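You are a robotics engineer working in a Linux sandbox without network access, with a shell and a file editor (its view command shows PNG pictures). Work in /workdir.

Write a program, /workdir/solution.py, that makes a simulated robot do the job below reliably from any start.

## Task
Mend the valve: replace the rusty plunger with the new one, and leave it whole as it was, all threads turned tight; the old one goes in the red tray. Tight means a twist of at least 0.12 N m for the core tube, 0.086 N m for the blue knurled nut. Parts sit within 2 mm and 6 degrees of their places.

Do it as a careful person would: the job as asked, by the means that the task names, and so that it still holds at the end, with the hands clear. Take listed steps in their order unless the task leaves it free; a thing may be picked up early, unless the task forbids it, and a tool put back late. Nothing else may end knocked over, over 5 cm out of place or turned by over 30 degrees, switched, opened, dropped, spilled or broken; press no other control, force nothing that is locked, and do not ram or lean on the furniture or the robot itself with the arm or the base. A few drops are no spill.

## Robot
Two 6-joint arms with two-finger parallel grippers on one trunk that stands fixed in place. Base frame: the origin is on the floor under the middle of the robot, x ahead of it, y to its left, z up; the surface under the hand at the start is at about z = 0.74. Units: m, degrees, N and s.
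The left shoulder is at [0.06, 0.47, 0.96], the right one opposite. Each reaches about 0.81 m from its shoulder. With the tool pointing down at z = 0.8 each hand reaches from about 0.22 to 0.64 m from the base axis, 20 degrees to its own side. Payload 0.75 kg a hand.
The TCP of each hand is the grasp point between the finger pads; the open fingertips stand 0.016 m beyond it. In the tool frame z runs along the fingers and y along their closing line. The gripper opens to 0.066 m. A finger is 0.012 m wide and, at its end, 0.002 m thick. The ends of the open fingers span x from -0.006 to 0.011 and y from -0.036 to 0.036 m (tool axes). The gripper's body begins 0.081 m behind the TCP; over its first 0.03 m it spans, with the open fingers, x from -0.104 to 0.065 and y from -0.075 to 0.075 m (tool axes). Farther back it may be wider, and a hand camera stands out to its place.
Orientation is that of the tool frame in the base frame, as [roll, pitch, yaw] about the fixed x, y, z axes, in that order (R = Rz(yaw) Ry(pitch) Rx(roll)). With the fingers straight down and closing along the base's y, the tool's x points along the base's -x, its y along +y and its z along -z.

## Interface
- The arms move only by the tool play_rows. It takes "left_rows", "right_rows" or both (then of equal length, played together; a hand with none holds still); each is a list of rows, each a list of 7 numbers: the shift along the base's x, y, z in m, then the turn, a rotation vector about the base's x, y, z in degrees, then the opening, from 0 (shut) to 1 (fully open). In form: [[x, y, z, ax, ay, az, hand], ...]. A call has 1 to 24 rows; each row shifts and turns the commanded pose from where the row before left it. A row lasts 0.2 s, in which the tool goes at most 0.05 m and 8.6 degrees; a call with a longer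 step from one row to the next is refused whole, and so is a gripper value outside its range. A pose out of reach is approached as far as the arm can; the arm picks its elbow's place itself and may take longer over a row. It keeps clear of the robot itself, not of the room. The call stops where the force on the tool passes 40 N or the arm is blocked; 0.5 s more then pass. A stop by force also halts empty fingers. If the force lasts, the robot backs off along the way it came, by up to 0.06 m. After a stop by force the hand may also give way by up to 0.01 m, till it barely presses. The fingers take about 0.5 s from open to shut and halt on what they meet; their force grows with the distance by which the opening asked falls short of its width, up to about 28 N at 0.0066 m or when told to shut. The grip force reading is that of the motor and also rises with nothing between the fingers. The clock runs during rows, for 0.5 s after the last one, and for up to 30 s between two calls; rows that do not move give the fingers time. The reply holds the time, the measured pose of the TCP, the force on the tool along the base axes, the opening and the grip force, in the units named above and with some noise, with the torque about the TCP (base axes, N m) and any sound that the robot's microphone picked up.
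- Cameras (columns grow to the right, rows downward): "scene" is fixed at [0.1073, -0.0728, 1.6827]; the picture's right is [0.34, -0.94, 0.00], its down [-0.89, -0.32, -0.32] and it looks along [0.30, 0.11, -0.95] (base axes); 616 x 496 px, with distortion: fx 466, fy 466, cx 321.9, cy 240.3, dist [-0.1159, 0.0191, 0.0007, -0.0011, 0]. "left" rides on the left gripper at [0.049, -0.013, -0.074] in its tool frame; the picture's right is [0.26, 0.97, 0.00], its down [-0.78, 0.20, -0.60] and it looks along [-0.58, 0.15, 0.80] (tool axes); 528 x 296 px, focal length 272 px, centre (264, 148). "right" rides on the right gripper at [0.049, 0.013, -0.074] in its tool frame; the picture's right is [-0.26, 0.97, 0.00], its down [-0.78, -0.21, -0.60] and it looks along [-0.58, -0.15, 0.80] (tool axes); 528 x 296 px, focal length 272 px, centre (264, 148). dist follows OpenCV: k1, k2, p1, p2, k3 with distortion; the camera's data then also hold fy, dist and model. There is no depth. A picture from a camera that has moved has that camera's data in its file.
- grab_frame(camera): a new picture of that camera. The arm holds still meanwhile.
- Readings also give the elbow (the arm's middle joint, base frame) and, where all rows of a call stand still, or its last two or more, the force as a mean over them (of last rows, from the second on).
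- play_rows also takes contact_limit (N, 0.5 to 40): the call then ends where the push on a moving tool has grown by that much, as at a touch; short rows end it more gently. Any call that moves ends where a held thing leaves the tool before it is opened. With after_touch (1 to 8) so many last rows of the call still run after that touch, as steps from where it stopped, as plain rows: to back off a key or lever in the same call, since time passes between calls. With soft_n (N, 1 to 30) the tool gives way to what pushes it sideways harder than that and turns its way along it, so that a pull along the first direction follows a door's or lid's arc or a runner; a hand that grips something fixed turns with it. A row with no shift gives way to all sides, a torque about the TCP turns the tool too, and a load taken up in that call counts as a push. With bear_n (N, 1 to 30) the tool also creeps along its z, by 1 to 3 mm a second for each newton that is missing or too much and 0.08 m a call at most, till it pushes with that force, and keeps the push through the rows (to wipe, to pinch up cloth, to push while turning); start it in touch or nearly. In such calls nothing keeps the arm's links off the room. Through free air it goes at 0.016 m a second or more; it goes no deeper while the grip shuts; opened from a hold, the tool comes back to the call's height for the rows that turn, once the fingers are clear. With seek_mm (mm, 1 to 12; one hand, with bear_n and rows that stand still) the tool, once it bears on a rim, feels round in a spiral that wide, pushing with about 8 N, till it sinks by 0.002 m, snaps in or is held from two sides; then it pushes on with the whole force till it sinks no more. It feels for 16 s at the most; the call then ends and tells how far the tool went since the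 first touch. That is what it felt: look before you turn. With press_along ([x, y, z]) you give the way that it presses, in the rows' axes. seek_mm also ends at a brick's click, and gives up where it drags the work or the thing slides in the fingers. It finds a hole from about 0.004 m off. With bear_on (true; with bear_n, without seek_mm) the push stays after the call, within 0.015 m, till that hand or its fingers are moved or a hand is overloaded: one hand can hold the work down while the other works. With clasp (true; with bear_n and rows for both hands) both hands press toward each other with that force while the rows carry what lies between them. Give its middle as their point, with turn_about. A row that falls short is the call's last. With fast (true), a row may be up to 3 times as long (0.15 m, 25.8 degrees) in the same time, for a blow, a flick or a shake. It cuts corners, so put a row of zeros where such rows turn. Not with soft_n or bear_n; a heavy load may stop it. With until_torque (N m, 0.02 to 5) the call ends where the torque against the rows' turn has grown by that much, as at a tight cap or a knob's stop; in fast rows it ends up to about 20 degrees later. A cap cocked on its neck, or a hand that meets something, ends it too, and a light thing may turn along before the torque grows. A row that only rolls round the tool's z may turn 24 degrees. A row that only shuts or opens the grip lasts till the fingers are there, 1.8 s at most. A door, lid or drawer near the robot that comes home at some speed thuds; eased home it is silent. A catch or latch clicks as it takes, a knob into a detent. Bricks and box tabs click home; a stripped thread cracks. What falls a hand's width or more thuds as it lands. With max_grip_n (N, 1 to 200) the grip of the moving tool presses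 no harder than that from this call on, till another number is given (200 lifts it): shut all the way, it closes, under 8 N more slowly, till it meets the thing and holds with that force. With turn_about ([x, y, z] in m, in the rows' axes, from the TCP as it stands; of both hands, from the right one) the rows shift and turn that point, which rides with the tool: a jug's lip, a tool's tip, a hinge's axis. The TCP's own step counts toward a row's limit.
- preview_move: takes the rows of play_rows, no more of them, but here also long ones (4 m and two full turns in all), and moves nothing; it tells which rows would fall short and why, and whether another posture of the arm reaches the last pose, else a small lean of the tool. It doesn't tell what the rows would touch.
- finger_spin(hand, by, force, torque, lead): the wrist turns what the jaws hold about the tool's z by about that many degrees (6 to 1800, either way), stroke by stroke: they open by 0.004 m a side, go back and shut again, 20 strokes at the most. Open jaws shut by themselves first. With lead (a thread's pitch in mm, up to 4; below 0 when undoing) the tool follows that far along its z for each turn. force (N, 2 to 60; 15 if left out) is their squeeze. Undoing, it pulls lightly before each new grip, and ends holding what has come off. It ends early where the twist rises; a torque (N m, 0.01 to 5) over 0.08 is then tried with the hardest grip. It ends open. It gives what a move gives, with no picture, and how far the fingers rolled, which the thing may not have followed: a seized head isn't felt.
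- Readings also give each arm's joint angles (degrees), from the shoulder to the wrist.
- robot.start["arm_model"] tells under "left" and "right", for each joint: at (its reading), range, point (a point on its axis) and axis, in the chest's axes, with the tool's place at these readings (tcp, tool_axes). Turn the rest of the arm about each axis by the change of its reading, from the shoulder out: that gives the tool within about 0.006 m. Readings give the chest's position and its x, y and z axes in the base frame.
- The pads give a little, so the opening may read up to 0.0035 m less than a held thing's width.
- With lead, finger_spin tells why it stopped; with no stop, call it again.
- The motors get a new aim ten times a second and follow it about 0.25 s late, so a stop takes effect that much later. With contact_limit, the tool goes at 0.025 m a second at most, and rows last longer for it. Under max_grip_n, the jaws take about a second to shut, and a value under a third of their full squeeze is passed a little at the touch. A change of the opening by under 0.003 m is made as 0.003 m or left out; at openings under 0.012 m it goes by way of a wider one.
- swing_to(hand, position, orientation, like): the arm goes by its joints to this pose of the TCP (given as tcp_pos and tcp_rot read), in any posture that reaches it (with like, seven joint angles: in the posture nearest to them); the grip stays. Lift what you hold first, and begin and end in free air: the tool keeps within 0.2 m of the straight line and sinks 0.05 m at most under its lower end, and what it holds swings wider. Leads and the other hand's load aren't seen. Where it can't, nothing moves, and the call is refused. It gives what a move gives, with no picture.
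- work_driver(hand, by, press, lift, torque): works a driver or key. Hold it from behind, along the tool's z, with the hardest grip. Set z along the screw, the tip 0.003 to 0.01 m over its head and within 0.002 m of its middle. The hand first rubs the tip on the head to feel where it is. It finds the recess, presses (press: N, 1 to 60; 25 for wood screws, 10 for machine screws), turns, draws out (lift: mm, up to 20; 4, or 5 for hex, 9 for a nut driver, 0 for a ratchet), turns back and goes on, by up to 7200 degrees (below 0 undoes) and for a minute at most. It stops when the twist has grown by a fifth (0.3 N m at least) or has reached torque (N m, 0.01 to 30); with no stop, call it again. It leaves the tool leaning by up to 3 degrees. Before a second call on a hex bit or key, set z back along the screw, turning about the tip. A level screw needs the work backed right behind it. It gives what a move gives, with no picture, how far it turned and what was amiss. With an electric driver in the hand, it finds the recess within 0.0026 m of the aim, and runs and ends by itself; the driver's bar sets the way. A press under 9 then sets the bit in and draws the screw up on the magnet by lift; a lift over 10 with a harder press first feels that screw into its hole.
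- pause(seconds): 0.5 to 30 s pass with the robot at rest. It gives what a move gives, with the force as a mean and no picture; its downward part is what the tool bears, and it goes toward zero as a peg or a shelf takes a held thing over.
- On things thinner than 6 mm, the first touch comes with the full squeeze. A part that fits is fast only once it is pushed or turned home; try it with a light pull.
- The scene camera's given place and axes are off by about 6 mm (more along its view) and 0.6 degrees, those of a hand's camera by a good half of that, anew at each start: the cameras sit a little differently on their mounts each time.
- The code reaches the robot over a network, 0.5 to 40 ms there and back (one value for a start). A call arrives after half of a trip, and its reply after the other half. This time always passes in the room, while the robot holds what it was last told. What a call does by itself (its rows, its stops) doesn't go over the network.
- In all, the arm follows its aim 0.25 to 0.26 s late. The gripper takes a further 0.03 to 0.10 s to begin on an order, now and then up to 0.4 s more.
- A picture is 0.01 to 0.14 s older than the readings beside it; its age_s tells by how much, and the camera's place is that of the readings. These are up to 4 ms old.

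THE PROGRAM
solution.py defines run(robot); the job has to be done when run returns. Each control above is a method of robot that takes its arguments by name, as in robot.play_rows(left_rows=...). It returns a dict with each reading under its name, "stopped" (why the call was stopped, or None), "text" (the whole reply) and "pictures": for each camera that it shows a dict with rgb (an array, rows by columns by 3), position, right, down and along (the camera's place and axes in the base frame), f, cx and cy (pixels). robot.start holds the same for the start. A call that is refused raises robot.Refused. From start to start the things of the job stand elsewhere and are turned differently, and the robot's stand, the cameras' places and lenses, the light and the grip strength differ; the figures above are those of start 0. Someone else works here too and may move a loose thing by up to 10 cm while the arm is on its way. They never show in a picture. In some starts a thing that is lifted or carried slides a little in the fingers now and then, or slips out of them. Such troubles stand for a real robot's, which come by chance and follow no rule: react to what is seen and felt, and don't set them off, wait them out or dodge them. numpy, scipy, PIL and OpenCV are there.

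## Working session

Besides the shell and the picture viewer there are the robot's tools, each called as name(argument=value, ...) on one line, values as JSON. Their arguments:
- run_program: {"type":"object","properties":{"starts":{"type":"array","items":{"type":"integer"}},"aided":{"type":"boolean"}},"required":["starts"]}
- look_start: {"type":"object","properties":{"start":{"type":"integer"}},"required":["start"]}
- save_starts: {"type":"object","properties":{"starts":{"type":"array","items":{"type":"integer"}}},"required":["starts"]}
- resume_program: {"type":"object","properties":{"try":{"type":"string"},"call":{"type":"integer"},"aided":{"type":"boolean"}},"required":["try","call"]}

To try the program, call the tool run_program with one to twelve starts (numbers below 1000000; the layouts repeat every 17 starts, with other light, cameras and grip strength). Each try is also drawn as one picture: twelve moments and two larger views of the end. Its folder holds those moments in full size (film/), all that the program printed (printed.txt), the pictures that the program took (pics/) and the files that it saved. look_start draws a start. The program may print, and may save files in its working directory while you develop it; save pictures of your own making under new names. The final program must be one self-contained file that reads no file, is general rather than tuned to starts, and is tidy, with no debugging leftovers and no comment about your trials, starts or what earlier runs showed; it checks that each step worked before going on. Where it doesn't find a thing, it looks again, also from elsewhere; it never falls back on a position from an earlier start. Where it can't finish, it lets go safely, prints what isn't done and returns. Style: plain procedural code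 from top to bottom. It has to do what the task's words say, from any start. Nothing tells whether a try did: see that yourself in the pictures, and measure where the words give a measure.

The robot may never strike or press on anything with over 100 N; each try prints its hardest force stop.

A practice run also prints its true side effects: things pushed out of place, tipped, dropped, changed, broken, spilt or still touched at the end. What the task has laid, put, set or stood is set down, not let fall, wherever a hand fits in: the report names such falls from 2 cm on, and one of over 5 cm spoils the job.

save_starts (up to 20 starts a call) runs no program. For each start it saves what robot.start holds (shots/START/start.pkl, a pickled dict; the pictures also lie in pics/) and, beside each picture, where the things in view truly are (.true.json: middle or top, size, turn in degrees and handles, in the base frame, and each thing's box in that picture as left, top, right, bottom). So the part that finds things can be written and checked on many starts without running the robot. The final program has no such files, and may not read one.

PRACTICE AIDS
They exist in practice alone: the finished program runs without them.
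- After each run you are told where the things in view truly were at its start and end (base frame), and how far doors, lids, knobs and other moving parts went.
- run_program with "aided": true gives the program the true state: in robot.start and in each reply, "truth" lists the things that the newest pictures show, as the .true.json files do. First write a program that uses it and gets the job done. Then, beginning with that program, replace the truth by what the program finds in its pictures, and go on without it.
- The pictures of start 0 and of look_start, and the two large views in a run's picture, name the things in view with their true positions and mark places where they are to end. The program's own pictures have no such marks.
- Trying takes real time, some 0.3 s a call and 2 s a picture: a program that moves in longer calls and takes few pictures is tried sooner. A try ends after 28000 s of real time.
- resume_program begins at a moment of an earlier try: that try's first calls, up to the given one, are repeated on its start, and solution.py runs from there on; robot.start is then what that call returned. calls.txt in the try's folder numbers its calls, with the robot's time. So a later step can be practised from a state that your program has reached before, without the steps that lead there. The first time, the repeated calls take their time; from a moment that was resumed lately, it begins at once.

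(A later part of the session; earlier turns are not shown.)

```bash
cd /workdir; cat src/30*.py src/40*.py
```

```text
# ---------------------------------------------------------------- the arms

JOINTS = [0, 1, 3, 4, 5, 6]
FULL_OPENING = 0.066
WRIST = 0.2  # from the TCP back to where the wrist's axes meet
REACH = 0.597  # from the shoulder to the wrist, with the elbow still a little bent
FULL_REACH = 0.604  # and with it all but straight
STICKING = np.array([0.33, 0.62, 0.55, 0.12, 0.15, 0.25]) * DEG  # how far friction lets each joint trail its aim
SAG = np.array([0, -0.9, -0.65, 0, 0, 0]) * DEG  # and how far the arm's weight does


def new_arm(robot, hand):
    start = robot.start
    model = start["arm_model"][hand]
    chest = pose(start["chest position"], np.array(start["chest axes"]).T)
    arm = SimpleNamespace(
        robot=robot, hand=hand, zero=np.radians(model["at"])[JOINTS], limits=np.radians(model["range"])[JOINTS],
        axes=unit(np.array(model["axis"])[JOINTS] @ chest[:3, :3].T),
        points=place(chest, np.array(model["point"])[JOINTS]),
        rest=chest @ pose(model["tcp"], Rotation.from_matrix(np.array(model["tool_axes"]).T).as_matrix()),
        errors=np.zeros(6), grip=1.0, fingers_mount=None)
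    note(arm, start)
    arm.aim = arm.joints + SAG
    arm.mount = arm.given_mount = inverse(arm.read) @ camera_pose(start["pictures"][hand])
    return arm


def forward(arm, joints):
    """The tool's pose at joint angles, and its rates of shift and turn with each joint."""
    frame, axes, points = np.eye(4), [], []
    for axis, point, angle in zip(arm.axes, arm.points, joints - arm.zero):
        axes.append(frame[:3, :3] @ axis)
        points.append(place(frame, point))
        turn = cv2.Rodrigues(axis * angle)[0]
        frame = frame @ pose(point - turn @ point, turn)
    tool = frame @ arm.rest
    return tool, np.r_[np.cross(axes, tool[:3, 3] - np.array(points)).T, np.array(axes).T]


def backward(arm, tool, joints):
    """Joint angles near the given ones that bring the tool to a pose, and by how far they miss it."""
    weight = np.array([1, 1, 1, 0.2, 0.2, 0.2])
    for _ in range(40):
        there, rates = forward(arm, joints)
        miss, rates = step_between(there, tool) * weight, rates * weight[:, None]
        if np.linalg.norm(miss) < 1e-5:
            break
        step = np.linalg.solve(rates.T @ rates + (1e-6 + 0.1 * miss @ miss) * np.eye(6), rates.T @ miss)
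        joints = np.clip(joints + step, *arm.limits.T)
    return joints, np.linalg.norm(miss)


def true_tool(arm, joints, read, errors):
    return forward(arm, joints + errors)[0] @ inverse(forward(arm, joints)[0]) @ read


def note(arm, reply):
    """Take in the readings of a reply."""
    hand = arm.hand
    turn = Rotation.from_euler("xyz", reply[hand + "_tcp_rot"], degrees=True).as_matrix()
    arm.reply, arm.read = reply, pose(reply[hand + "_tcp_pos"], turn)
    arm.joints = backward(arm, arm.read, np.radians(reply[hand + "_joint angles"])[JOINTS])[0]
    arm.tool = true_tool(arm, arm.joints, arm.read, arm.errors)
    arm.opening = reply[hand + "_opening"]
    return reply


def drive(arm, aims, still=1, turn_limit=8.5 * DEG, **options):
    """Take the motors' aim through a list of joint angles, then let the arm come to rest."""
    poses = [forward(arm, joints)[0] for joints in [arm.aim, *aims]]
    steps = []
    for step in (step_between(*pair) for pair in zip(poses, poses[1:])):
        parts = int(max(np.linalg.norm(step[:3]) / 0.045, np.linalg.norm(step[3:]) / turn_limit)) + 1
        steps += [step / parts] * parts
    steps += [np.zeros(6)] * still
    rows = [[*step[:3], *np.degrees(step[3:]), arm.grip] for step in steps]
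    for first in range(0, len(rows), 24):
        reply = note(arm, arm.robot.play_rows(**{arm.hand + "_rows": rows[first:first + 24]}, **options))
        if reply["stopped"]:
            arm.aim = arm.joints + SAG
            raise Setback(reply["stopped"])
    arm.aim = [arm.aim, *aims][-1]
    return reply


def lag(arm):
    """How far each joint's aim is ahead of it, beyond what the arm's weight asks."""
    return arm.aim - SAG - arm.joints


def led(ahead, change):
    """The lead that gets joints over their friction when they are to move by a change."""
    way = np.sign(change)
    return ahead + way * np.clip(0.85 * STICKING - way * ahead, 0, 3 * abs(change))


def nudge(arm, aim):
    """Make a small change of aim. The robot ignores such a change unless it comes with a larger one: a twist."""
    return drive(arm, [aim + np.eye(6)[5] * 6 * DEG * np.sign(-aim[5] or 1), aim])


def stretch(arm, tool):
    """How far the wrist is from the shoulder."""
    return np.linalg.norm(place(tool, -Z * WRIST) - arm.points[1])


def in_reach(arm, tool, point=np.zeros(3), reach=REACH):
    """The pose, leaned outward about a point of the tool just so far that the wrist is within reach."""
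    pivot = place(tool, point)
    axis = np.cross(level(heading(pivot - arm.points[1])), Z)
    for lean in np.arange(0, 50, 0.5) * DEG:
        leaned = pose(pivot, axis * lean) @ pose(-pivot) @ tool
        if stretch(arm, leaned) <= reach:
            break
    return leaned


def posture(arm, tool):
    """The joint angles that give a true pose of the tool, and by how far they miss it."""
    joints = arm.joints + arm.errors
    for _ in range(2):
        sideways = forward(arm, joints)[0][:3, :3].T @ tool[:3, 0]
        joints[5] = wrapped(joints[5] - heading(sideways))
        joints, miss = backward(arm, tool, joints)
    return joints, miss


def move(arm, tool, speed=0.03, still=1, **options):
    """Go straight to a true pose of the tool; the speed is the way for each row."""
    joints, ahead, aims = arm.joints + arm.errors, lag(arm), []
    first, spin = joints[5], posture(arm, tool)[0][5] - joints[5]
    unspun = tool @ pose(turn=Z * spin)
    step = step_between(arm.tool, unspun)
    count = int(max(np.linalg.norm(step[:3]) / speed, (np.linalg.norm(step[3:]) + abs(spin)) / (6 * DEG))) + 1
    for share in np.arange(1, count + 1) / count:
        before = joints
        joints = backward(arm, in_reach(arm, nudged(arm.tool, step * share), reach=FULL_REACH), np.r_[joints[:5], first])[0]
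        joints[5] = first + spin * share
        ahead = led(ahead, joints - before)
        aims.append(joints - arm.errors + SAG + ahead)
    small = np.linalg.norm(step[:3]) < 3 * MM and count == 1
    reply = nudge(arm, aims[0]) if small else drive(arm, aims, still, **options)
    arm.aim = arm.joints + SAG + np.clip(lag(arm), -STICKING, STICKING)
    return reply


def wrist_swing(arm, tool, point, sideways=True):
    """The change of the wrist's joints alone, which hardly stick, that sets the heading and a point of the tool right."""
    rates = forward(arm, arm.joints + arm.errors)[1][:, 3:]
    lever = arm.tool[:3, :3] @ point
    across = (rates[:3] + np.cross(rates[3:].T, lever).T)[:2]
    miss = np.r_[(place(tool, point) - place(arm.tool, point))[:2] * sideways, 0.2 * step_between(arm.tool, tool)[5]]
    return np.r_[0, 0, 0, np.linalg.lstsq(np.r_[across, 0.2 * rates[5:]], miss, rcond=0.05)[0]]


def settle(arm, tool, point=np.zeros(3), within=0.5 * MM, height=1.0 * MM, tries=14):
    """Move to a pose and correct until a point of the tool is at its place."""
    for _ in range(tries):
        miss = place(tool, point) - place(arm.tool, point)
        sideways, turn = np.linalg.norm(miss[:2]), np.linalg.norm(step_between(arm.tool, tool)[3:])
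        if abs(miss[2]) > height or sideways > 2.5 * MM or turn > 1.2 * DEG:
            move(arm, tool)
        elif sideways > within:
            nudge(arm, arm.aim + wrist_swing(arm, tool, point))
        else:
            return True
    return False


def push(arm):
    """The upward force on the tool, friction included."""
    return arm.reply[arm.hand + "_contact_force"][2]


def lower(arm, tool, point=np.zeros(3), careful=0.0, guided=0.0, press=4.0):
    """Lower the tool to a pose, a point of it kept over its place, until it is there or something bears it.

    From `careful` above the pose it goes in fine steps; from `guided` above it, a bore steers it.
    Gives how far above the pose it has stopped.
    """
    free, borne = [], 0
    for _ in range(70):
        gap = (place(arm.tool, point) - place(tool, point))[2]
        if gap < 0.5 * MM or borne >= 2:
            break
        joints, swing = arm.joints + arm.errors, wrist_swing(arm, tool, point, gap > guided)
        off_line = np.linalg.norm(swing[3:5]) * WRIST > 0.9 * MM and gap < careful + 3 * MM and not borne
        drop = np.clip((gap - careful) / 2, 1.2 * MM, 6 * MM) if gap > guided else np.clip(gap / 4, 1.2 * MM, 3 * MM)
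        change = backward(arm, shifted(arm.tool, -Z * min(gap, drop) * (0.3 if off_line else 1)), joints)[0] - joints
        aim = np.r_[(arm.joints + SAG + led(lag(arm), change))[:3], arm.aim[3:]]
        nudge(arm, aim + change + 0.8 * swing)
        if gap > careful or len(free) < 2:
            free.append(push(arm))
        borne = borne + 1 if push(arm) > np.median(free[-5:]) + press else 0
    return gap


def roll(arm, angle, rise=0.0, rate=20 * DEG, **options):
    """Turn the last joint alone, anticlockwise as seen from above, while the tool rises."""
    count = int(abs(angle) / rate) + 1
    risen = backward(arm, shifted(forward(arm, arm.aim)[0], Z * rise), arm.aim)[0] - arm.aim
    return drive(arm, [arm.aim + (risen + np.eye(6)[5] * angle) * k / count for k in range(1, count + 1)],
                 turn_limit=23 * DEG, **options)


def set_jaws(arm, width, **options):
    arm.grip = float(np.clip(width / FULL_OPENING, 0, 1))
    return drive(arm, [], 2, **options)


def let_go(arm, width):
    """Take the strain off the arm, so that it stays where it is, and open the jaws."""
    nudge(arm, arm.joints + SAG)
    set_jaws(arm, width)
    arm.aim = arm.joints + SAG + 0.5 * lag(arm)


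def pointing(position, yaw, lean=0.0):
    """A tool pose with the camera looking along the yaw and the fingers leaning that way from straight down."""
    return pose(position, Z * yaw) @ pose(turn=Y * (np.pi - lean))


# ---------------------------------------------------------------- the hand cameras

def camera_pose(picture):
    axes = np.c_[picture["right"], picture["down"], picture["along"]]
    return pose(picture["position"], Rotation.from_matrix(axes).as_matrix())


def fingers(opening):
    return [finger(1, opening), finger(-1, opening)]


def placed(arm, view):
    """Put a view's camera where it truly was, by all that is known of the arm."""
    view.tool = true_tool(arm, view.joints, view.read, arm.errors)
    view.camera = view.tool @ arm.mount
    view.blockers = view.fingers = moved(fingers(view.opening), view.tool)
    return view


def look(arm):
    """A picture from the hand's camera."""
    picture = arm.robot.grab_frame(camera=arm.hand)["pictures"][arm.hand]
    arm.read = camera_pose(picture) @ inverse(arm.given_mount)
    arm.joints = backward(arm, arm.read, arm.joints)[0]
    arm.tool = true_tool(arm, arm.joints, arm.read, arm.errors)
    return placed(arm, SimpleNamespace(
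        image=picture["rgb"].astype(np.float32), focal=picture["f"], maps=None, colours=None,
        centre=np.array([picture["cx"], picture["cy"]]) - 0.5, joints=arm.joints, read=arm.read, opening=arm.opening))


def eyeing(arm, point, yaw, distance):
    """A pose within reach from which the camera sees a point between the fingertips."""
    tool = pointing([0, 0, 0], yaw)
    seen = place(arm.mount, unit(np.array([0, -0.13, 1])) * distance)
    return in_reach(arm, shifted(tool, point - place(tool, seen)), seen)


def find_mount(arm, view):
    """Find how the camera sits on the hand from the outline of the open fingers."""
    local = SimpleNamespace(**{**vars(view), "camera": arm.mount, "blockers": []})
    model = fingers(arm.opening)
    guesses = search(local, model, [pose(arm.mount[:3, 2] * depth) for depth in np.arange(-14, 15, 2) * MM], 45)
    found = fit([local], model, guesses[0][1], [4 * MM] * 3 + [0.3 * DEG] * 3, 3)
    if found.score > 0.65:
        arm.mount = arm.fingers_mount = inverse(found.pose) @ arm.mount
        placed(arm, view)


def sighting(view, found):
    """Where a picture showed the valve, in the camera's own frame, and how surely."""
    turn = np.kron(np.eye(2), view.camera[:3, :3])
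    spread = 0.3 * np.linalg.inv(found.information + np.eye(6)) + np.diag([0.15 * MM] * 3 + [0.06 * DEG] * 3) ** 2
    return SimpleNamespace(view=view, valve=inverse(view.camera) @ found.pose,
                           weight=np.linalg.inv(np.linalg.cholesky(turn.T @ spread @ turn)))


def calibrate(arm, sightings, valve):
    """Work out the errors of the joints and of the camera's mount from sightings of the valve. Gives its pose."""
    prior = np.r_[[1 * DEG] * 3, [2.5 * DEG] * 3, [0.3 * MM] * 3, [0.25 * DEG] * 3, 0.05, 0.05, 2 * MM, 0.2]

    def unpack(values):
        errors, mount, (x, y, z, yaw) = np.split(values * prior, [6, 12])
        there = pose([valve[0, 3] + x, valve[1, 3] + y, TABLE + z], Z * (heading(valve[:3, 0]) + yaw))
        return errors, nudged(pose(), mount) @ arm.fingers_mount, there

    def misses(values):
        errors, mount, there = unpack(values)
        rows = []
        for seen in sightings:
            camera = true_tool(arm, seen.view.joints, seen.view.read, errors) @ mount
            rows.append(seen.weight @ step_between(seen.valve, inverse(camera) @ there))
        rows = np.concatenate(rows)
        return np.r_[values, rows / (1 + rows ** 2 / 16) ** 0.25]

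    first = np.r_[arm.errors / prior[:6], np.zeros(10)]
    arm.errors, arm.mount, valve = unpack(least_squares(misses, first, xtol=1e-3, ftol=1e-4).x)
    note(arm, arm.reply)
    return valve
# ---------------------------------------------------------------- what is known of the bench

CELL = 5 * MM


def new_thing(name, solids, colour, **more):
    """A loose thing. `colour` tells its pixels by their redness, blueness and lightness against the table's."""
    corners = np.concatenate([solid.corners for solid in solids] + [np.zeros((1, 3))])
    thing = SimpleNamespace(name=name, solids=solids, colour=colour, corners=corners, height=corners[:, 2].max(),
                            period=0, lying=None, seat=None, seated=False, pose=None, last_seen=None)
    vars(thing).update(more)
    return thing


def new_part(name, solids, colour, seat, entry, guided, width, tip, **more):
    """A part of the valve.

    In mm: the height of its seat; how far above that it first meets the valve, and from where a bore guides it;
    its width between the fingers, and how high up the fingertips take it.
    """
    usual = dict(seat=pose(Z * seat * MM), entry=entry * MM, guided=guided * MM, width=width * MM, tip=tip * MM,
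                 lying=90 * DEG, squeeze=200, thread=None, spin=0.0, seated=True, fitted=False)
    return new_thing(name, solids, colour, **{**usual, **more})


def new_thread(length, width, tip, twist):
    """In mm: its length, and the width and height of the grip that turns it. The twist to reach, in N m."""
    return SimpleNamespace(length=length * MM, width=width * MM, tip=tip * MM, twist=twist, out=0.0, idle=[0.08])


def new_job(robot):
    def reddish(red, blue, light):
        return (red > 0.18) & (blue < 0)

    def steel(red, blue, light):
        return (red < 0.22) & (abs(blue) < 0.2)

    job = SimpleNamespace(
        arm=new_arm(robot, "left"), valve=None, held=None, hold=None,
        nut=new_part("nut", NUT, lambda red, blue, light: blue > 0.1, 113, 11, 0, 28, 3,
                     thread=new_thread(9, 28, 3, 0.14)),
        coil=new_part("coil", COIL, lambda red, blue, light: light < -0.4, 74, 50, 35, 38.5, 14, period=360 * DEG),
        tube=new_part("core tube", TUBE, lambda red, blue, light: blue < 0.15, 56, 41, 21, 17.6, 28, period=60 * DEG,
                      lying=103.6 * DEG, thread=new_thread(4.3, 36, 9, 0.3)),
        spring=new_part("spring", SPRING, reddish, 80, 8, 4, 12.1, 3, squeeze=10),
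        old=new_part("rusty plunger", PLUNGER, reddish, 42, 16, 10, 13.9, 24),
        new=new_part("new plunger", PLUNGER, steel, 42, 16, 10, 13.9, 24, seated=False),
        tray=new_thing("red tray", TRAY, lambda red, blue, light: red > 0.3, period=180 * DEG),
        holder=new_thing("plunger holder", HOLDER, steel, period=90 * DEG))
    job.things = [job.nut, job.coil, job.tube, job.spring, job.old, job.new, job.tray, job.holder]
    return job


def table(job):
    return job.valve[2, 3]


def middle(thing, frame):
    return place(frame, Z * thing.height / 2)


def upright(frame):
    return frame[2, 2] > 0.94


def outward(job, point):
    """The heading from the shoulder to a point."""
    return heading(point - job.arm.points[1])


def seat_of(thing, valve):
    """Where a part sits in a valve, as far as it is turned and screwed on."""
    out = np.clip(thing.thread.out, 0, thing.thread.length) if thing.thread else 0
    return valve @ thing.seat @ pose(Z * out, Z * thing.spin)


def whereabouts(job, thing):
    return seat_of(thing, job.valve) if thing.seated else thing.pose


def standing_about(job, but=None):
    """The solids of the valve's body and of all things that rest at known places, but one."""
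    things = [thing for thing in job.things if thing is not but and whereabouts(job, thing) is not None]
    return moved(BODY, job.valve) + [solid for thing in things for solid in moved(thing.solids, whereabouts(job, thing))]


def view_for(job, thing, view):
    """The view, with all that may hide the thing as its blockers."""
    view.blockers = view.fingers + standing_about(job, thing)
    if job.held is not None and job.held is not thing:
        view.blockers += moved(job.held.solids, view.tool @ job.hold)
    return view


def distance_to(solids, points):
    """At least how far points are from the nearest of some solids; inside one, below zero."""
    return np.min([(points @ solid.planes[:, :3].T + solid.planes[:, 3]).max(-1) for solid in solids], axis=0)


def within(frame, point, half_size):
    """Whether a point is over a rectangle, in mm, round a thing's middle."""
    return frame is not None and np.all(abs(place(inverse(frame), point)[:2]) < np.array(half_size) * MM)


def floor_under(job, point):
    """The height of what a thing would rest on there: the valve's plate, the tray, the holder or the table."""
    if within(job.valve, point, [70, 40]):
        return table(job) + 7.5 * MM
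    return table(job) + 4 * MM * (within(job.tray.pose, point, [47, 35]) or within(job.holder.pose, point, [24, 24]))


def table_like(job, colour):
    """Where colours are the table's; in shadow it is darker and greener."""
    red, blue, light = np.moveaxis(colour[..., :3] - job.table_colour, -1, 0)
    return (red < 0.04) & (red > -0.18) & (abs(blue) < 0.06) & (light > -0.9)


def map_table(job, views):
    """Work out from the views which cells round the valve are bare table."""
    steps = np.arange(-0.45, 0.45, CELL)
    job.cells = job.valve[:3, 3] + np.stack(np.meshgrid(steps, steps, [0], indexing="ij"), -1)[:, :, 0]
    near = np.linalg.norm(job.cells - job.valve[:3, 3], axis=2) < 0.15
    seen, shown = [], []
    for view in views:
        pixels = project(view, job.cells)
        covered = silhouette(view, view_for(job, None, view).blockers, 3).astype(np.float32)
        seen.append(in_picture(view, pixels) & (sample(covered, pixels) == 0))
        shown.append(sample(colours(view), pixels))
    seen, shown = np.array(seen), np.array(shown)
    job.table_colour = np.median(shown[seen & near], axis=0)[:3]
    bare = (seen & table_like(job, shown)).sum(0) > 0.35 * seen.sum(0)
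    bare |= distance_to(standing_about(job), job.cells + Z * 4 * MM) < 10 * MM
    labels = cv2.connectedComponents(cv2.morphologyEx(bare.astype(np.uint8), cv2.MORPH_OPEN, np.ones((7, 7))))[1]
    job.bare = labels == np.bincount(labels[near & (labels > 0)]).argmax()
    clutter = ~job.bare & (job.cells[..., 0] > PLATFORM.corners[:, 0].max() + 0.03)
    job.into_clutter = spread_from(clutter) - spread_from(~clutter)


def spread_from(mask):
    """How far each cell of a mask is from its edge."""
    return cv2.distanceTransform(mask.astype(np.uint8), cv2.DIST_L2, 5) * CELL


def at_cells(job, values, points):
    index = np.round((points[..., :2] - job.cells[0, 0, :2]) / CELL).astype(int).clip(0, len(values) - 1)
    return values[index[..., 0], index[..., 1]]


def hand_points(opening):
    """Points on the outside of the fingers, the gripper's body and the wrist, in the tool's frame."""
    points = [[x, side * (opening / 2 / MM + y), 16 - up] for side in (1, -1) for up in (0, 6, 14, 25, 38, 52, 70)
              for x in (-1.4 - 0.35 * up, 8.6 + 0.2 * up) for y in (0, 2 + 0.4 * up)]
    points += [[x, y, z] for x in np.linspace(-104, 65, 9) for y in np.linspace(-75, 75, 7) for z in (-81, -111)]
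    points += [[*corner, z] for corner in polygon(90, 8) for z in (-150, -190, -230)]
    return np.array(points) * MM


def crowding(job, tool, local, but=None):
    """How badly points of the hand lack room at a pose: 0 with ample room, 1 where one touches something.

    Whatever isn't bare table is taken as a hill that rises steeply from its edge.
    """
    points, wanted = place(tool, local), 4 * MM + 0.25 * (16 * MM - local[:, 2]).clip(0, 0.1)
    height = points[:, 2] - table(job)
    hill = np.maximum(np.maximum(height - 0.02, 0) / 2.5 - at_cells(job, job.into_clutter, points), height - 0.3)
    room = np.minimum(distance_to(standing_about(job, but) + [PLATFORM], points), hill)
    return max(np.max(1 - np.minimum(room, 3 * height) / wanted), 0)


def awkwardness(job, tool, local, but=None, wrist=0.0):
    """The cost of a pose of the hand; over 4 it is out of the question. `wrist` is the last joint's preferred angle."""
    arm = job.arm
    joints, miss = posture(arm, tool)
    to_limits = np.minimum(joints - arm.limits[:, 0], arm.limits[:, 1] - joints)[[0, 1, 3, 4, 5]].min()
    return (4 * crowding(job, tool, local, but) ** 2 + 200 * (max(stretch(arm, tool) - REACH, 0) + miss)
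            + 20 * max(10 * DEG - to_limits, 0) + 8 * max(30 * DEG - joints[4], 0) + 0.3 * abs(joints[5] - wrist))


def free_spots(job):
    """Places on the table with room for a part and the hand, the best first and well apart."""
    from_valve = np.linalg.norm(job.cells - job.valve[:3, 3], axis=2)
    from_shoulder = np.linalg.norm((job.cells - job.arm.points[1])[..., :2], axis=2)
    room = np.min([spread_from(job.bare) - 0.01, distance_to(standing_about(job), job.cells + Z * 4 * MM) - 0.01,
                   from_valve - 0.085, job.cells[..., 0] - PLATFORM.corners[:, 0].max() - 0.04,
                   0.6 - from_shoulder, from_shoulder - 0.22], axis=0)
    merit, spots = np.minimum(room, 0.05) - 0.1 * from_valve, []
    for _ in range(6):
        spots.append(job.cells[np.unravel_index(merit.argmax(), merit.shape)])
        merit[np.linalg.norm(job.cells - spots[-1], axis=2) < 0.05] = -1
    return spots


# ---------------------------------------------------------------- getting about

def load_points(job):
    """Points on the outside of the hand and of what it holds."""
    points = hand_points(job.arm.opening)
    return points if job.held is None else np.r_[points, place(job.hold, job.held.corners)]


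def above(job, tool, height):
    """The pose, raised if need be till the hand and its load are at a height."""
    return shifted(tool, Z * max(height - place(tool, load_points(job))[:, 2].min(), 0))


def aloft(job, tool):
    """The pose, raised till the hand and its load pass over everything."""
    tops = [solid.corners[:, 2].max() for solid in standing_about(job)]
    return above(job, tool, max(table(job) + 0.07, *tops) + 0.018)


def travel(job, tool):
    """Go up, across and down to a pose."""
    for stop in (aloft(job, job.arm.tool), aloft(job, tool), tool):
        if np.linalg.norm(step_between(job.arm.tool, stop)) > 3 * MM:
            move(job.arm, stop)


def view_from(job, tool):
    travel(job, tool)
    return look(job.arm)


def viewpoints(job, point, distance, count, but=None):
    """Poses with room for the hand from which the camera sees a point, from well different sides."""
    arm, yaws = job.arm, np.arange(-150, 151, 30) * DEG
    tools = [eyeing(arm, point, outward(job, point) + yaw, distance) for yaw in yaws]
    costs = np.array([awkwardness(job, tool, load_points(job)) + 2 * hidden(
        point[None], (tool @ arm.mount)[:3, 3], standing_about(job, but), 0)[0] for tool in tools])
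    chosen = []
    while len(chosen) < count and costs.min() < 4:
        chosen.append(costs.argmin())
        costs += 1.5 * np.exp(-(wrapped(yaws - yaws[chosen[-1]]) / (60 * DEG)) ** 2)
        costs[chosen[-1]] = np.inf
    return [tools[k] for k in sorted(chosen)]
```

```bash
cd /workdir; cat src/50*.py
```

```text
# ---------------------------------------------------------------- finding things

ON_FLOOR = [4 * MM, 4 * MM, 0.6 * MM, 0.3 * DEG, 0.3 * DEG, 12 * DEG]
IN_VALVE = [0.4 * MM, 0.4 * MM, 1.5 * MM, 0.5 * DEG, 0.5 * DEG, 5 * DEG]


def unexplained(job, view):
    """The pixels that show neither the table, the valve's plate, the tray nor anything known; and the known ones."""
    colour = colours(view)
    red, blue, _ = np.moveaxis(colour[..., :3] - job.table_colour, 2, 0)
    known = silhouette(view, [solid for solid in view.blockers if not solid.backdrop], 3)
    known |= silhouette(view, view.fingers, 6)
    backdrops = silhouette(view, [solid for solid in view.blockers if solid.backdrop]).astype(np.uint8)
    known |= cv2.morphologyEx(backdrops, cv2.MORPH_GRADIENT, np.ones((7, 7))) > 0
    plain = table_like(job, colour) & (abs(colour[..., 3]) < 0.11)
    plain = np.where(backdrops, (red > 0.3) & (blue > -0.25 * red), plain)
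    plain = np.where(silhouette(view, moved(PLATE, job.valve)), blue > 0.1, plain)
    return ~plain & ~known, known


def coloured_like(job, thing, view):
    return thing.colour(*np.moveaxis(colours(view)[..., :3] - job.table_colour, 2, 0))


def grounded(job, thing, turn, point):
    """The pose in which a thing, turned so, rests with its middle over a point."""
    floor = table(job) if thing.seat is None else floor_under(job, point)
    return shifted(turn, np.r_[(point - middle(thing, turn))[:2], floor - place(turn, thing.corners)[:, 2].min()])


def attitudes(thing):
    """The ways in which a thing may rest: a list of those standing and, if it can lie, one of those lying."""
    standing = [pose(turn=Z * yaw) for yaw in np.arange(0, max(thing.period, 0.1), 15 * DEG)]
    if thing.lying is None:
        return [standing]
    return [standing, [pose(turn=Z * yaw) @ pose(turn=Y * thing.lying) for yaw in np.arange(0, 360, 20) * DEG]]


def stands_out(job, thing, frame, views, masks):
    """How well a thing's outline at a pose is filled with its colour and set off from what is round it (up to 1)."""
    solids, sums = moved(thing.solids, frame), np.zeros(4)
    for view, (odd, known) in zip(views, masks):
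        inside = silhouette(view, solids) & ~known
        ring = silhouette(view, solids, 9) & ~silhouette(view, solids, 4) & ~known
        sums += [(odd & coloured_like(job, thing, view))[inside].sum(), inside.sum(), odd[ring].sum(), ring.sum()]
    return sums[0] / (sums[1] + 60) - sums[2] / (sums[3] + 1)


def leads(job, thing, views):
    """Poses at which the views seem to show a thing, the likeliest first."""
    views = [view_for(job, thing, view) for view in views]
    masks = [unexplained(job, view) for view in views]
    size = np.ptp(thing.corners, axis=0)
    near_table, results = spread_from(~job.bare) < max(size) / 2 + 0.015, []
    for view, (odd, _) in zip(views, masks):
        for area, pixel in patches(odd & coloured_like(job, thing, view), 7):
            point = on_plane(view, pixel, table(job) + min(size) / 2)
            scale = view.focal / np.linalg.norm(point - view.camera[:3, 3])
            share = area / scale ** 2 / np.prod(np.sort(size)[1:])
            if not (0.08 < share < 2.2 and scale > 600 and at_cells(job, near_table, point)):
                continue
            for turns in attitudes(thing):
                guesses = [grounded(job, thing, turn, point) for turn in turns]
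                frame = match(view, thing.solids, guesses, int((max(size) / 3 + 0.01) * scale), ON_FLOOR).pose
                centre = middle(thing, frame)
                height = middle(thing, grounded(job, thing, frame, centre))[2]
                frame = shifted(frame, on_plane(view, project(view, centre), height) - centre)
                found = fit(views, thing.solids, frame, ON_FLOOR, 3)
                found.merit = found.score * stands_out(job, thing, found.pose, views, masks)
                if distance_to(standing_about(job, thing), middle(thing, found.pose)) > 3 * MM:
                    results.append(found)
    distinct = []
    for found in sorted(results, key=lambda found: -found.merit):
        if all(np.linalg.norm(middle(thing, found.pose) - middle(thing, other.pose)) > 0.03 for other in distinct):
            distinct.append(found)
    return distinct


def seen_at(job, thing, view, frame, reach):
    """The pose of a thing if the view shows it within some pixels of where it is expected, else None."""
    found = match(view_for(job, thing, view), thing.solids, [frame], reach, ON_FLOOR)
    found.merit = found.score * stands_out(job, thing, found.pose, [view], [unexplained(job, view)])
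    return found.pose if convincing(found) else None


def convincing(found):
    return found.score > 0.38 and found.merit > 0.1


def recognise(job, thing, views):
    """Go and look closely at the likeliest leads of some views. Gives whether the thing was found."""
    for lead in leads(job, thing, views)[:2]:
        if lead.merit > 0.06:
            centre = middle(thing, lead.pose)
            close = [view_from(job, tool) for tool in viewpoints(job, centre, 0.2, 2)]
            for found in leads(job, thing, close)[:1]:
                if convincing(found):
                    thing.pose = thing.last_seen = found.pose
                    return True
    return False


def hunt(job, thing):
    """Search for a thing where it was last seen, then round the valve, then farther out."""
    centre = job.valve[:3, 3]
    ring = [centre + level(angle) * 0.22 for angle in np.arange(0, 360, 60) * DEG]
    places = [] if thing.last_seen is None else [np.r_[thing.last_seen[:2, 3], table(job)]]
    for point in places + [centre] + [point for point in ring if at_cells(job, job.bare, point)]:
        if recognise(job, thing, [view_from(job, tool) for tool in viewpoints(job, point, 0.3, 4)]):
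            return
    raise Setback(f"the {thing.name} is nowhere to be seen")


def valve_model(job):
    """The valve with the coil and nut if they are on it, without the coil's connector."""
    return BODY + [stacked(part.solids, seat_of(part, pose()))[0] for part in (job.coil, job.nut)
                   if part.seated and not (part.thread and part.thread.out > 0.5 * MM)]


def valve_view(job, view):
    """The view, with all that may hide the valve as its blockers."""
    blockers = view_for(job, None, view).blockers
    view.blockers = view.fingers + blockers[len(view.fingers) + len(BODY):]
    return view


def valve_in(job, view):
    """The valve's pose as this view shows it, which takes out what is left of the arm's errors hereabouts."""
    found = fit([valve_view(job, view)], valve_model(job), job.valve, [1.5 * MM] * 2 + [0.4 * MM] + [0.15 * DEG] * 3)
    return found.pose if found.score > 0.4 else job.valve


def match_seated(job, part, view, valve):
    """Fit a part at its seat, turned any way, and note how it is turned. Gives whether it is there."""
    seat = seat_of(part, valve)
    guesses = [seat @ pose(turn=Z * spin) for spin in np.arange(0, max(part.period, 0.1), 6 * DEG)]
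    found = match(view_for(job, part, view), part.solids, guesses, 1, IN_VALVE)
    there = found.score > 0.42 and np.linalg.norm(found.pose[:3, 3] - seat[:3, 3]) < 3 * MM
    if there:
        part.spin = heading((inverse(valve @ part.seat) @ found.pose)[:3, 0])
    return there


def in_valve(job, part):
    """Look whether a part sits in the valve."""
    for tool in viewpoints(job, middle(part, seat_of(part, job.valve)), 0.16, 2, part):
        view = view_from(job, tool)
        if match_seated(job, part, view, valve_in(job, view)):
            return True
    return False


def lose(thing, frame):
    thing.pose, thing.seated, thing.last_seen = None, False, frame


def locate(job, thing):
    """Find a thing whose place isn't known. A part that was last seen over the valve may have dropped back in."""
    if whereabouts(job, thing) is None:
        over_valve = thing.last_seen is not None and within(job.valve, thing.last_seen[:3, 3], [25, 25])
        if thing.seat is not None and over_valve and in_valve(job, thing):
            thing.seated = True
        else:
            hunt(job, thing)


# ---------------------------------------------------------------- the first look round

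def spot_valve(job, view):
    """The best fit of the valve to the brass-coloured patches of a view, or None."""
    red, blue, light = np.moveaxis(colours(view)[..., :3], 2, 0)
    fits = []
    for _, pixel in patches((red - blue > 0.35) & (red < 0.4) & (blue < -0.2) & (light > np.log(60)), 7)[:4]:
        there = on_plane(view, pixel, TABLE + 0.04) - Z * 0.04
        guesses = [pose(there, Z * yaw) for yaw in np.arange(0, 180, 10) * DEG]
        fits.append(match(view, valve_model(job), guesses, 22, [0.02] * 3 + [0.08] * 3))
    return max((found for found in fits if found.count > 100), key=lambda found: found.score, default=None)


def study_valve(job, guess):
    """Look at the valve from all round, and calibrate the arm on it. Gives the views, or None if it isn't there."""
    arm, views, sightings = job.arm, [], []
    job.valve = pose([*guess[:2, 3], TABLE], Z * heading(guess[:3, 0]))
    for yaw, distance in ((0, 0.33), (0, 0.25), (60, 0.21), (110, 0.2), (-55, 0.19), (-105, 0.2), (5, 0.17)):
        centre = job.valve[:3, 3] + Z * 0.06
        views.append(view_from(job, eyeing(arm, centre, outward(job, centre) + yaw * DEG, distance)))
        guesses = [job.valve @ pose(turn=Z * turn * DEG) for turn in (-4, 0, 4)]
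        found = match(views[-1], valve_model(job), guesses, 40, [0.01] * 3 + [0.06] * 3, False)
        if found.score > 0.46 and found.count > 150:
            sightings.append(sighting(views[-1], found))
            job.valve = calibrate(arm, sightings, job.valve)
        elif len(views) - len(sightings) > min(len(sightings), 2):
            return None
    return [placed(arm, view) for view in views]


def find_valve(job):
    """Scan the table from high up till the valve is found. Gives views of it."""
    arm = job.arm
    for bearing, radius in ((-45, 0.36), (-20, 0.36), (-70, 0.36), (-35, 0.28), (-55, 0.45), (5, 0.33)):
        move(arm, pointing([*(arm.points[1] + level(bearing * DEG) * radius)[:2], TABLE + 0.32], bearing * DEG))
        view = look(arm)
        if arm.fingers_mount is None:
            find_mount(arm, view)
        found = spot_valve(job, view)
        if arm.fingers_mount is not None and found is not None and found.score > 0.42:
            views = study_valve(job, found.pose)
            if views is not None:
                return views
    raise Setback("the valve is nowhere to be seen")


def survey(job):
    """Find the valve, the way its coil faces, the free table and the things on it."""
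    views = find_valve(job)
    seats = [pose(job.coil.seat[:3, 3], Z * quarter * np.pi / 2) for quarter in range(4)]
    views = [view_for(job, job.coil, view) for view in views]
    job.coil.seat = max(seats, key=lambda seat: fit(views, COIL, job.valve @ seat, [0.5 * MM] * 3 + [DEG] * 3).score)
    centre = job.valve[:3, 3] + Z * 0.22
    views += [view_from(job, in_reach(job.arm, pointing(centre, outward(job, centre) + yaw)))
              for yaw in np.arange(-150, 151, 60) * DEG]
    map_table(job, views)
    for thing in (job.tray, job.holder):
        for found in leads(job, thing, views)[:1]:
            if found.merit > 0.25:
                thing.pose = thing.last_seen = found.pose
    map_table(job, views)
    locate(job, job.tray)
    if not recognise(job, job.new, views):
        hunt(job, job.new)
    map_table(job, views)
```

```bash
cd /workdir; cat src/60*.py src/70*.py src/80*.py
```

```text
# ---------------------------------------------------------------- taking and placing

PAD = np.array([3.6, 0, 12.5]) * MM  # the middle of the finger pads near their ends, in the tool's frame
LEANS = [0, 10, -10, 20, -20, 30, -30, 38, -38, 45, -45, 50, -50]  # in degrees
WOUND = 160 * DEG  # the last joint's angle at either end of a turning stroke


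def holding(part, lean):
    """A part's pose in the tool when the fingers take it with a lean against its axis."""
    pad = PAD * [0, 1, 1] if part.thread and not lean else PAD  # a part that is to be turned goes on the tool's axis
    return pose(pad, Y * (np.pi + lean)) @ pose(-Z * (part.tip + 3.5 * MM + 2.5 * MM * abs(np.sin(lean))))


def jaws_for(width):
    return min(width * 1.25 + 9 * MM, FULL_OPENING)


def all_round(point, turn=np.eye(3)):
    """Poses at a point with every heading."""
    return [pose(point, Z * yaw) @ pose(turn=turn) for yaw in np.arange(0, 360, 15) * DEG]


def best_place(job, part, holds, frames, wrist=0.0):
    """Of the poses at which a part may be put, the one that suits some holds best: its cost and the pose."""
    points = hand_points(jaws_for(part.width))
    costs = [max(awkwardness(job, frame @ inverse(hold), points, part, wrist) for hold in holds) for frame in frames]
    return min(costs), frames[np.argmin(costs)]


def best_hold(job, part, goals, leans, wrist=0.0):
    """The hold that suits both where a part is and where it is to go: its cost and the hold."""
    frame, points, best = whereabouts(job, part), hand_points(jaws_for(part.width)), (np.inf, None)
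    spins = np.arange(0, 360, 15 if upright(frame) and part is not job.coil else 180) * DEG
    others = standing_about(job, part)

    def cost_of_taking(hold):
        tool = frame @ inverse(hold)
        eye = (shifted(tool, Z * 0.03) @ job.arm.mount)[:3, 3]
        unseen = hidden(place(frame, Z * part.height * np.c_[[0.5, 0.75, 1]]), eye, others, 0).mean()
        return awkwardness(job, tool, points, part) + 2 * unseen * (not part.seated)

    for lean in np.array(leans) * DEG:
        leaning = (0.6 + 2 * abs(np.sin(lean))) * (upright(frame) and lean != 0)
        if leaning < best[0] - 0.3:
            holds = [holding(part, lean) @ pose(turn=Z * spin) for spin in spins]
            for cost, hold in sorted(((cost_of_taking(hold), hold) for hold in holds), key=lambda pair: pair[0])[:2]:
                cost += leaning + best_place(job, part, [hold], goals, wrist)[0]
                best = (cost, hold) if cost < best[0] else best
    return best


def sighted(job, thing, reach):
    """Look from where the hand is, and give the pose of a thing that is to be taken or filled."""
    view = look(job.arm)
    if thing.seated:
        return seat_of(thing, valve_in(job, view))
    frame = seen_at(job, thing, view, thing.pose, reach)
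    if frame is None:
        lose(thing, thing.pose)
        raise Setback(f"the {thing.name} is not where it was")
    thing.pose = thing.last_seen = frame
    return frame


def shut_on(job, part, width):
    """Shut the jaws, and give whether they hold something of a width."""
    set_jaws(job.arm, 0, max_grip_n=part.squeeze)
    set_jaws(job.arm, 0)
    return width - 4 * MM < job.arm.opening < width + 1.5 * MM


def lift(job, part, hold):
    """Draw a part that the fingers have taken with a hold straight up and out of where it was."""
    arm, rise = job.arm, part.entry + 6 * MM if part.seated else 12 * MM
    lose(part, arm.tool @ hold)
    job.held, job.hold = part, shifted(hold, -Y * middle(part, hold)[1])
    move(arm, shifted(arm.tool, Z * rise), speed=6 * MM)


def grasp(job, part, hold):
    """Shut the fingers on a part, looking at it on the way down. Gives the hold as it has turned out."""
    arm, frame = job.arm, whereabouts(job, part)
    travel(job, aloft(job, frame @ inverse(hold)))
    set_jaws(arm, jaws_for(part.width))
    if not part.seated:
        frame = sighted(job, part, 15)
    move(arm, above(job, frame @ inverse(hold), place(frame, part.corners)[:, 2].max() + 10 * MM), still=2)
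    frame = sighted(job, part, 8)
    tool = above(job, frame @ inverse(hold), floor_under(job, frame[:3, 3]) + 1 * MM)
    if lower(arm, in_reach(arm, tool, PAD, FULL_REACH), PAD) > 4 * MM:
        raise Setback(f"the fingers met something on their way down to the {part.name}")
    if not shut_on(job, part, part.width):
        lose(part, frame)
        raise Setback(f"the fingers missed the {part.name}")
    return shifted(hold, middle(part, inverse(arm.tool) @ frame) - middle(part, hold))


def take(job, part, hold):
    lift(job, part, grasp(job, part, hold))


def check_hold(job, view):
    """Find how the held part sits in the fingers now: it may have slid or swivelled between the pads."""
    part, spread = job.held, [1.2 * MM, 0.3 * MM, 1.2 * MM, 0.2 * DEG, 1.5 * DEG, 0.1 * DEG]
    local = SimpleNamespace(**{**vars(view), "camera": job.arm.mount, "blockers": moved(fingers(view.opening), pose())})
    if part is job.spring:
        local.image, local.maps = filled_red(view.image), None
    down = -view.tool[2, :3]

    def merit(score, hold):
        change = step_between(job.hold, hold)
        slide = middle(part, hold) - middle(part, job.hold)
        return score - 0.3 * np.linalg.norm(change[3:]) - 5 * np.linalg.norm(slide) - 10 * np.linalg.norm(
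            np.cross(slide, down))

    swivelled = [pose(PAD + down * slide, Y * turn) @ pose(-PAD) @ job.hold
                 for turn in np.arange(-40, 41, 8) * DEG for slide in np.arange(-4, 17, 4) * MM]
    guesses = sorted(search(local, part.solids, swivelled, 6), key=lambda guess: -merit(*guess))[:4]
    fits = [fit([local], part.solids, shifted(guess, -Y * middle(part, guess)[1]), spread)
            for guess in [job.hold] + [guess for _, guess in guesses]]
    found = max(fits, key=lambda found: merit(found.score, found.pose))
    if found.score > 0.22:
        job.hold = found.pose
    return found.score > 0.22


def hover(job, frame):
    """Carry the held part over a pose, and look how it is held. Gives the view."""
    travel(job, aloft(job, frame @ inverse(job.hold)))
    view = look(job.arm)
    check_hold(job, view)
    return view


def release(job):
    """Open the fingers and take them up clear of the part."""
    arm = job.arm
    let_go(arm, jaws_for(arm.opening))
    job.held = None
    move(arm, shifted(arm.tool, Z * 0.02), speed=7 * MM)


def put_down(job, frame):
    """Lower the held part from over a pose until it rests there, let go, and see that it has stayed."""
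    arm, part = job.arm, job.held
    tool = frame @ inverse(job.hold)
    move(arm, shifted(tool, Z * 0.028))
    gap = lower(arm, shifted(tool, -Z * 7 * MM), job.hold[:3, 3], careful=12 * MM, press=3.5)
    if gap > 15 * MM:
        raise Setback(f"the {part.name} met something on its way down")
    part.pose = grounded(job, part, arm.tool @ job.hold, middle(part, arm.tool @ job.hold))
    release(job)
    move(arm, above(job, arm.tool, place(part.pose, part.corners)[:, 2].max() + 10 * MM), still=2)
    sighted(job, part, 8)


def is_clear(job, view, spot):
    """Whether a view shows bare table round a spot."""
    odd, _ = unexplained(job, view_for(job, None, view))
    disc = silhouette(view, moved([prism(polygon(56), 0, 1)], pose(spot)))
    return odd[disc].sum() < 0.08 * disc.sum()


def park(job):
    """Set the held part down on a free spot: standing, or lying if the hold doesn't allow that."""
    part, choices = job.held, []
    standing = job.hold[2, 2] < -0.5
    straight = holding(part, 0) @ pose(turn=Z * (heading(job.hold[1, :2]) - np.pi / 2) * -1)
    for rank, spot in enumerate(free_spots(job)):
        turn = np.eye(3) if standing else (pointing(spot, 0) @ job.hold)[:3, :3]
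        frames = [grounded(job, part, frame, spot) for frame in all_round(spot, turn)]
        cost, frame = best_place(job, part, [job.hold, straight] if standing else [job.hold], frames)
        choices.append((cost + 0.15 * rank, spot, frame))
    for cost, spot, frame in sorted(choices, key=lambda choice: choice[0]):
        if cost < 5 and is_clear(job, hover(job, frame), spot):
            return put_down(job, frame)
    raise Setback(f"there is no room to put the {part.name} down")


def shift(job, part):
    """Move a part that is awkward to take to a free spot, and stand it up there if it lies.

    To stand it up, the hand leans one way as it takes the part and the other way as it sets it down.
    """
    spot = free_spots(job)[0]
    standing = upright(part.pose)
    cost, hold = best_hold(job, part, all_round(spot), LEANS if standing else [45, -45, 40, -40, 50, -50, 55, -55])
    if cost > 5 and not standing:
        hold = best_hold(job, part, all_round(spot + Z * part.width / 2, part.pose[:3, :3]), [90, -90])[1]
    take(job, part, hold)
    park(job)


def fetch(job, part, goals, leans, wrist=0.0):
    """Pick a part up with a hold that suits its goal, shifting it first where that needs it."""
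    for shifts in range(4):
        if upright(whereabouts(job, part)):
            cost, hold = best_hold(job, part, goals, leans, wrist)
            tool = whereabouts(job, part) @ inverse(hold)
            if part.seated or shifts and cost < 6 or awkwardness(job, tool, hand_points(jaws_for(part.width)), part) < 2.2:
                return take(job, part, hold)
        shift(job, part)
    raise Setback(f"the {part.name} can't be taken the right way")


def seats_for(job, part):
    """The poses that a part may have in the valve."""
    seat = job.valve @ part.seat
    return [seat] if part is job.coil else all_round(seat[:3, 3])


def askew(job):
    """Whether the held part has slid too far out of the hold that it was taken with to be fitted."""
    part, tilt = job.held, np.arccos(-job.hold[2, 2])
    if part.thread:
        return tilt > 5 * DEG or abs(middle(part, job.hold)[0]) > 2.5 * MM
    return tilt > 8 * DEG


def insert(job):
    """Lower the held part into the valve as far as it goes without turning."""
    arm, part = job.arm, job.held
    loose = part.thread.length if part.thread else 0
    frame = best_place(job, part, [job.hold], seats_for(job, part), WOUND if part.thread else 0)[1]
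    hover(job, frame)
    for aside in [0 * X] + [level(angle) * 1.3 * MM for angle in np.array([0, 180, 90, 270]) * DEG]:
        move(arm, in_reach(arm, shifted(frame @ inverse(job.hold), Z * (part.entry + 9 * MM)), reach=FULL_REACH), still=2)
        view = look(arm)
        if not check_hold(job, view) or askew(job):
            raise Setback(f"the {part.name} has slid in the fingers")
        there = shifted(valve_in(job, view) @ inverse(job.valve) @ frame, aside)
        bottom = job.hold[:3, 3]
        gap = lower(arm, in_reach(arm, there @ inverse(job.hold), bottom, FULL_REACH), bottom,
                    careful=part.entry + 2 * MM, guided=part.guided, press=5)
        if gap < loose + 2.5 * MM:
            job.held, part.seated, part.spin = None, True, heading((inverse(job.valve @ part.seat) @ frame)[:3, 0])
            return
    raise Setback(f"the {part.name} doesn't go in")


def square_coil(job):
    """Turn the coil on the tube to face the way it did at first."""
    coil, seat = job.coil, job.valve @ job.coil.seat
    hold = grasp(job, coil, best_hold(job, coil, [seat], [0])[1])
    there = job.arm.tool @ hold @ pose(turn=-Z * coil.spin)
    settle(job.arm, there @ inverse(hold), within=2 * MM, height=2 * MM, tries=3)
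    nudge(job.arm, job.arm.aim + wrist_swing(job.arm, there @ inverse(hold), PAD, sideways=False))
    release(job)
# ---------------------------------------------------------------- threads

PITCH = 1.5 * MM


def turn_part(job, part, angle):
    """Turn a threaded part, out with a positive angle, while the hand follows the thread."""
    rise = PITCH * angle / (2 * np.pi)
    part.thread.out += rise
    roll(job.arm, angle, rise)


def grip_thread(job, part, wrist):
    """Shut the jaws on a threaded part in the valve with the wrist wound to one end. Gives the part's pose."""
    arm, thread = job.arm, part.thread

    def grip_at(frame, yaw):
        return in_reach(arm, pointing(frame[:3, 3] + Z * (thread.tip + 16 * MM), yaw), reach=FULL_REACH)

    frame = seat_of(part, job.valve)
    tool = grip_at(frame, outward(job, frame[:3, 3]) + wrist)
    if np.linalg.norm(tool[:3, 3] - arm.tool[:3, 3]) > 5 * MM:
        travel(job, aloft(job, tool))
        set_jaws(arm, jaws_for(thread.width))
        lower(arm, tool)
    roll(arm, wrist - arm.joints[5])
    view = look(arm)
    valve, yaw = valve_in(job, view), heading(-arm.tool[:3, 0])
    if part.period:
        match_seated(job, part, view, valve)
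        way = np.sign(wrist)
        yaw -= way * ((way * (yaw - heading(seat_of(part, valve)[:3, 1])) + 4 * DEG) % part.period - 4 * DEG)
    frame = seat_of(part, valve)
    settle(arm, grip_at(frame, yaw), within=0.7 * MM)
    if not shut_on(job, part, thread.width):
        raise Setback(f"the fingers didn't get a proper grip on the {part.name}")
    return frame


def comes_off(arm):
    """Pull lightly, and give whether the hand rises with what it holds."""
    nudge(arm, arm.joints + SAG)
    before = arm.tool
    move(arm, shifted(before, Z * 8 * MM), speed=4 * MM)
    return arm.tool[2, 3] - before[2, 3] > 4 * MM


def unscrew(job, part):
    """Undo a threaded part stroke by stroke, and lift it off."""
    arm = job.arm
    for _ in range(int(part.thread.length / PITCH * 2) + 4):
        frame = grip_thread(job, part, -WOUND)
        hold = inverse(arm.tool) @ frame
        turn_part(job, part, WOUND - arm.joints[5])
        if comes_off(arm):
            return lift(job, part, hold)
        let_go(arm, jaws_for(part.thread.width))
    raise Setback(f"the {part.name} doesn't come off")


def stroke_in(job, part, nearly_tight):
    """Screw in for one stroke, by small steps near the seat. Gives how far it went till the twist was reached, or None."""
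    arm, thread = job.arm, part.thread
    first, centre, twists = arm.joints[5], arm.tool[:2, 3], [0, 0]
    while arm.joints[5] > 2 * DEG - WOUND and np.linalg.norm(arm.tool[:2, 3] - centre) < 5 * MM:
        far = thread.out > 1.3 * MM
        step = 2 * DEG if twists[-1] > 0.07 or nearly_tight else 55 * DEG if far else 7 * DEG
        turn_part(job, part, -min(step, arm.joints[5] + WOUND))
        reading = arm.reply[arm.hand + "_torque"][2]
        twists.append(reading - np.median(thread.idle))
        if far:
            thread.idle.append(reading)
        if min(twists[-2:]) > thread.twist or twists[-1] > thread.twist + 0.15:
            return first - arm.joints[5]
    return None


def tighten(job, part):
    """Screw a part in till a fresh grip meets the twist at once."""
    went = None
    for _ in range(int(part.thread.length / PITCH * 2) + 6):
        grip_thread(job, part, WOUND)
        went = stroke_in(job, part, went is not None)
        let_go(job.arm, jaws_for(part.thread.width))
        if went is not None and went < 15 * DEG:
            part.thread.out = 0.0
            return
    raise Setback(f"the {part.name} doesn't come tight")


def slacken(job, part):
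    grip_thread(job, part, -WOUND)
    turn_part(job, part, np.pi)
    let_go(job.arm, jaws_for(part.thread.width))


def start_thread(job, part):
    """Turn a part that has just been set on its thread, and try whether the thread has caught."""
    arm = job.arm
    part.thread.out, hold = part.thread.length, job.hold
    turn_part(job, part, -WOUND - arm.joints[5])
    if comes_off(arm):
        part.thread.out = part.thread.length
        lift(job, part, hold)
        raise Setback(f"the thread of the {part.name} didn't catch")
    let_go(arm, jaws_for(part.thread.width))
# ---------------------------------------------------------------- the job

def clear_away_right_arm(job):
    move(new_arm(job.arm.robot, "right"), pointing([0.3, -0.33, TABLE + 0.32], 0))


def strip(job):
    """Take off the nut, the coil, the core tube and the spring, and set them aside."""
    for part in (job.nut, job.coil, job.tube, job.spring):
        locate(job, part)
        if part.seated:
            if part.thread:
                unscrew(job, part)
            else:
                fetch(job, part, all_round(free_spots(job)[0]), [0])
            park(job)


def discard(job):
    """Stand the rusty plunger in the tray."""
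    part, tray = job.old, job.tray

    def in_tray():
        return all_round(tray.pose[:3, 3] + Z * 4 * MM)

    locate(job, tray)
    locate(job, part)
    while part.seated or not within(tray.pose, middle(part, part.pose), [40, 28]):
        fetch(job, part, in_tray(), LEANS)
        hover(job, best_place(job, part, [job.hold], in_tray())[1])
        sighted(job, tray, 15)
        put_down(job, best_place(job, part, [job.hold], in_tray())[1])


def confirm(job, part):
    if not in_valve(job, part):
        lose(part, seat_of(part, job.valve))
        raise Setback(f"the {part.name} isn't in its place")


def refit(job, part):
    """Put a part into the valve, tighten it if it has a thread, and see that it sits right."""
    locate(job, part)
    if not part.seated:
        fetch(job, part, seats_for(job, part), [0], WOUND if part.thread else 0)
        insert(job)
        if part.thread:
            start_thread(job, part)
        else:
            release(job)
    if part.thread:
        tighten(job, part)
    confirm(job, part)


def rebuild(job):
    """Put in the new plunger, the spring, the core tube, the coil and the nut."""
    for part in (job.new, job.spring, job.tube, job.coil, job.nut):
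        if not part.fitted:
            refit(job, part)
            part.fitted = True
        for _ in range(3):
            if part in (job.coil, job.nut) and abs(job.coil.spin) > (4.5 if job.nut.seated else 2.0) * DEG:
                if job.nut.seated:
                    job.nut.fitted = False
                    slacken(job, job.nut)
                square_coil(job)
                confirm(job, job.coil)


def free_hand(job):
    """Leave the hand empty and up in the clear, with what it held set down."""
    arm, part = job.arm, job.held
    if part is not None:
        set_jaws(arm, 0)
        if arm.opening > part.width / 2:
            move(arm, aloft(job, arm.tool), speed=8 * MM)
            return park(job)
        lose(part, arm.tool @ job.hold)
        job.held = None
    if arm.grip == 0:
        let_go(arm, jaws_for(arm.opening))
    if job.valve is not None:
        move(arm, aloft(job, arm.tool), speed=0.015)


def persevere(job, step, tries):
    """Do a step, taking it up again after each setback. Gives whether it was done."""
    for again in range(tries):
        try:
            if again:
                free_hand(job)
            step(job)
            return True
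        except (Setback, job.arm.robot.Refused) as setback:
            print("Setback:", setback)
    return False


def withdraw(job):
    free_hand(job)
    move(job.arm, in_reach(job.arm, above(job, job.arm.tool, TABLE + 0.24)))


def run(robot):
    job = new_job(robot)
    steps = [("move the right arm aside", clear_away_right_arm, 1),
             ("find the valve, the tray and the new plunger", survey, 2),
             ("take the valve apart", strip, 10),
             ("put the rusty plunger in the tray", discard, 8),
             ("rebuild the valve with the new plunger", rebuild, 16)]
    while steps and persevere(job, *steps[0][1:]):
        steps.pop(0)
    persevere(job, withdraw, 3)
    print("Not done: " + "; ".join(words for words, _, _ in steps) if steps else "The valve is mended.")
```

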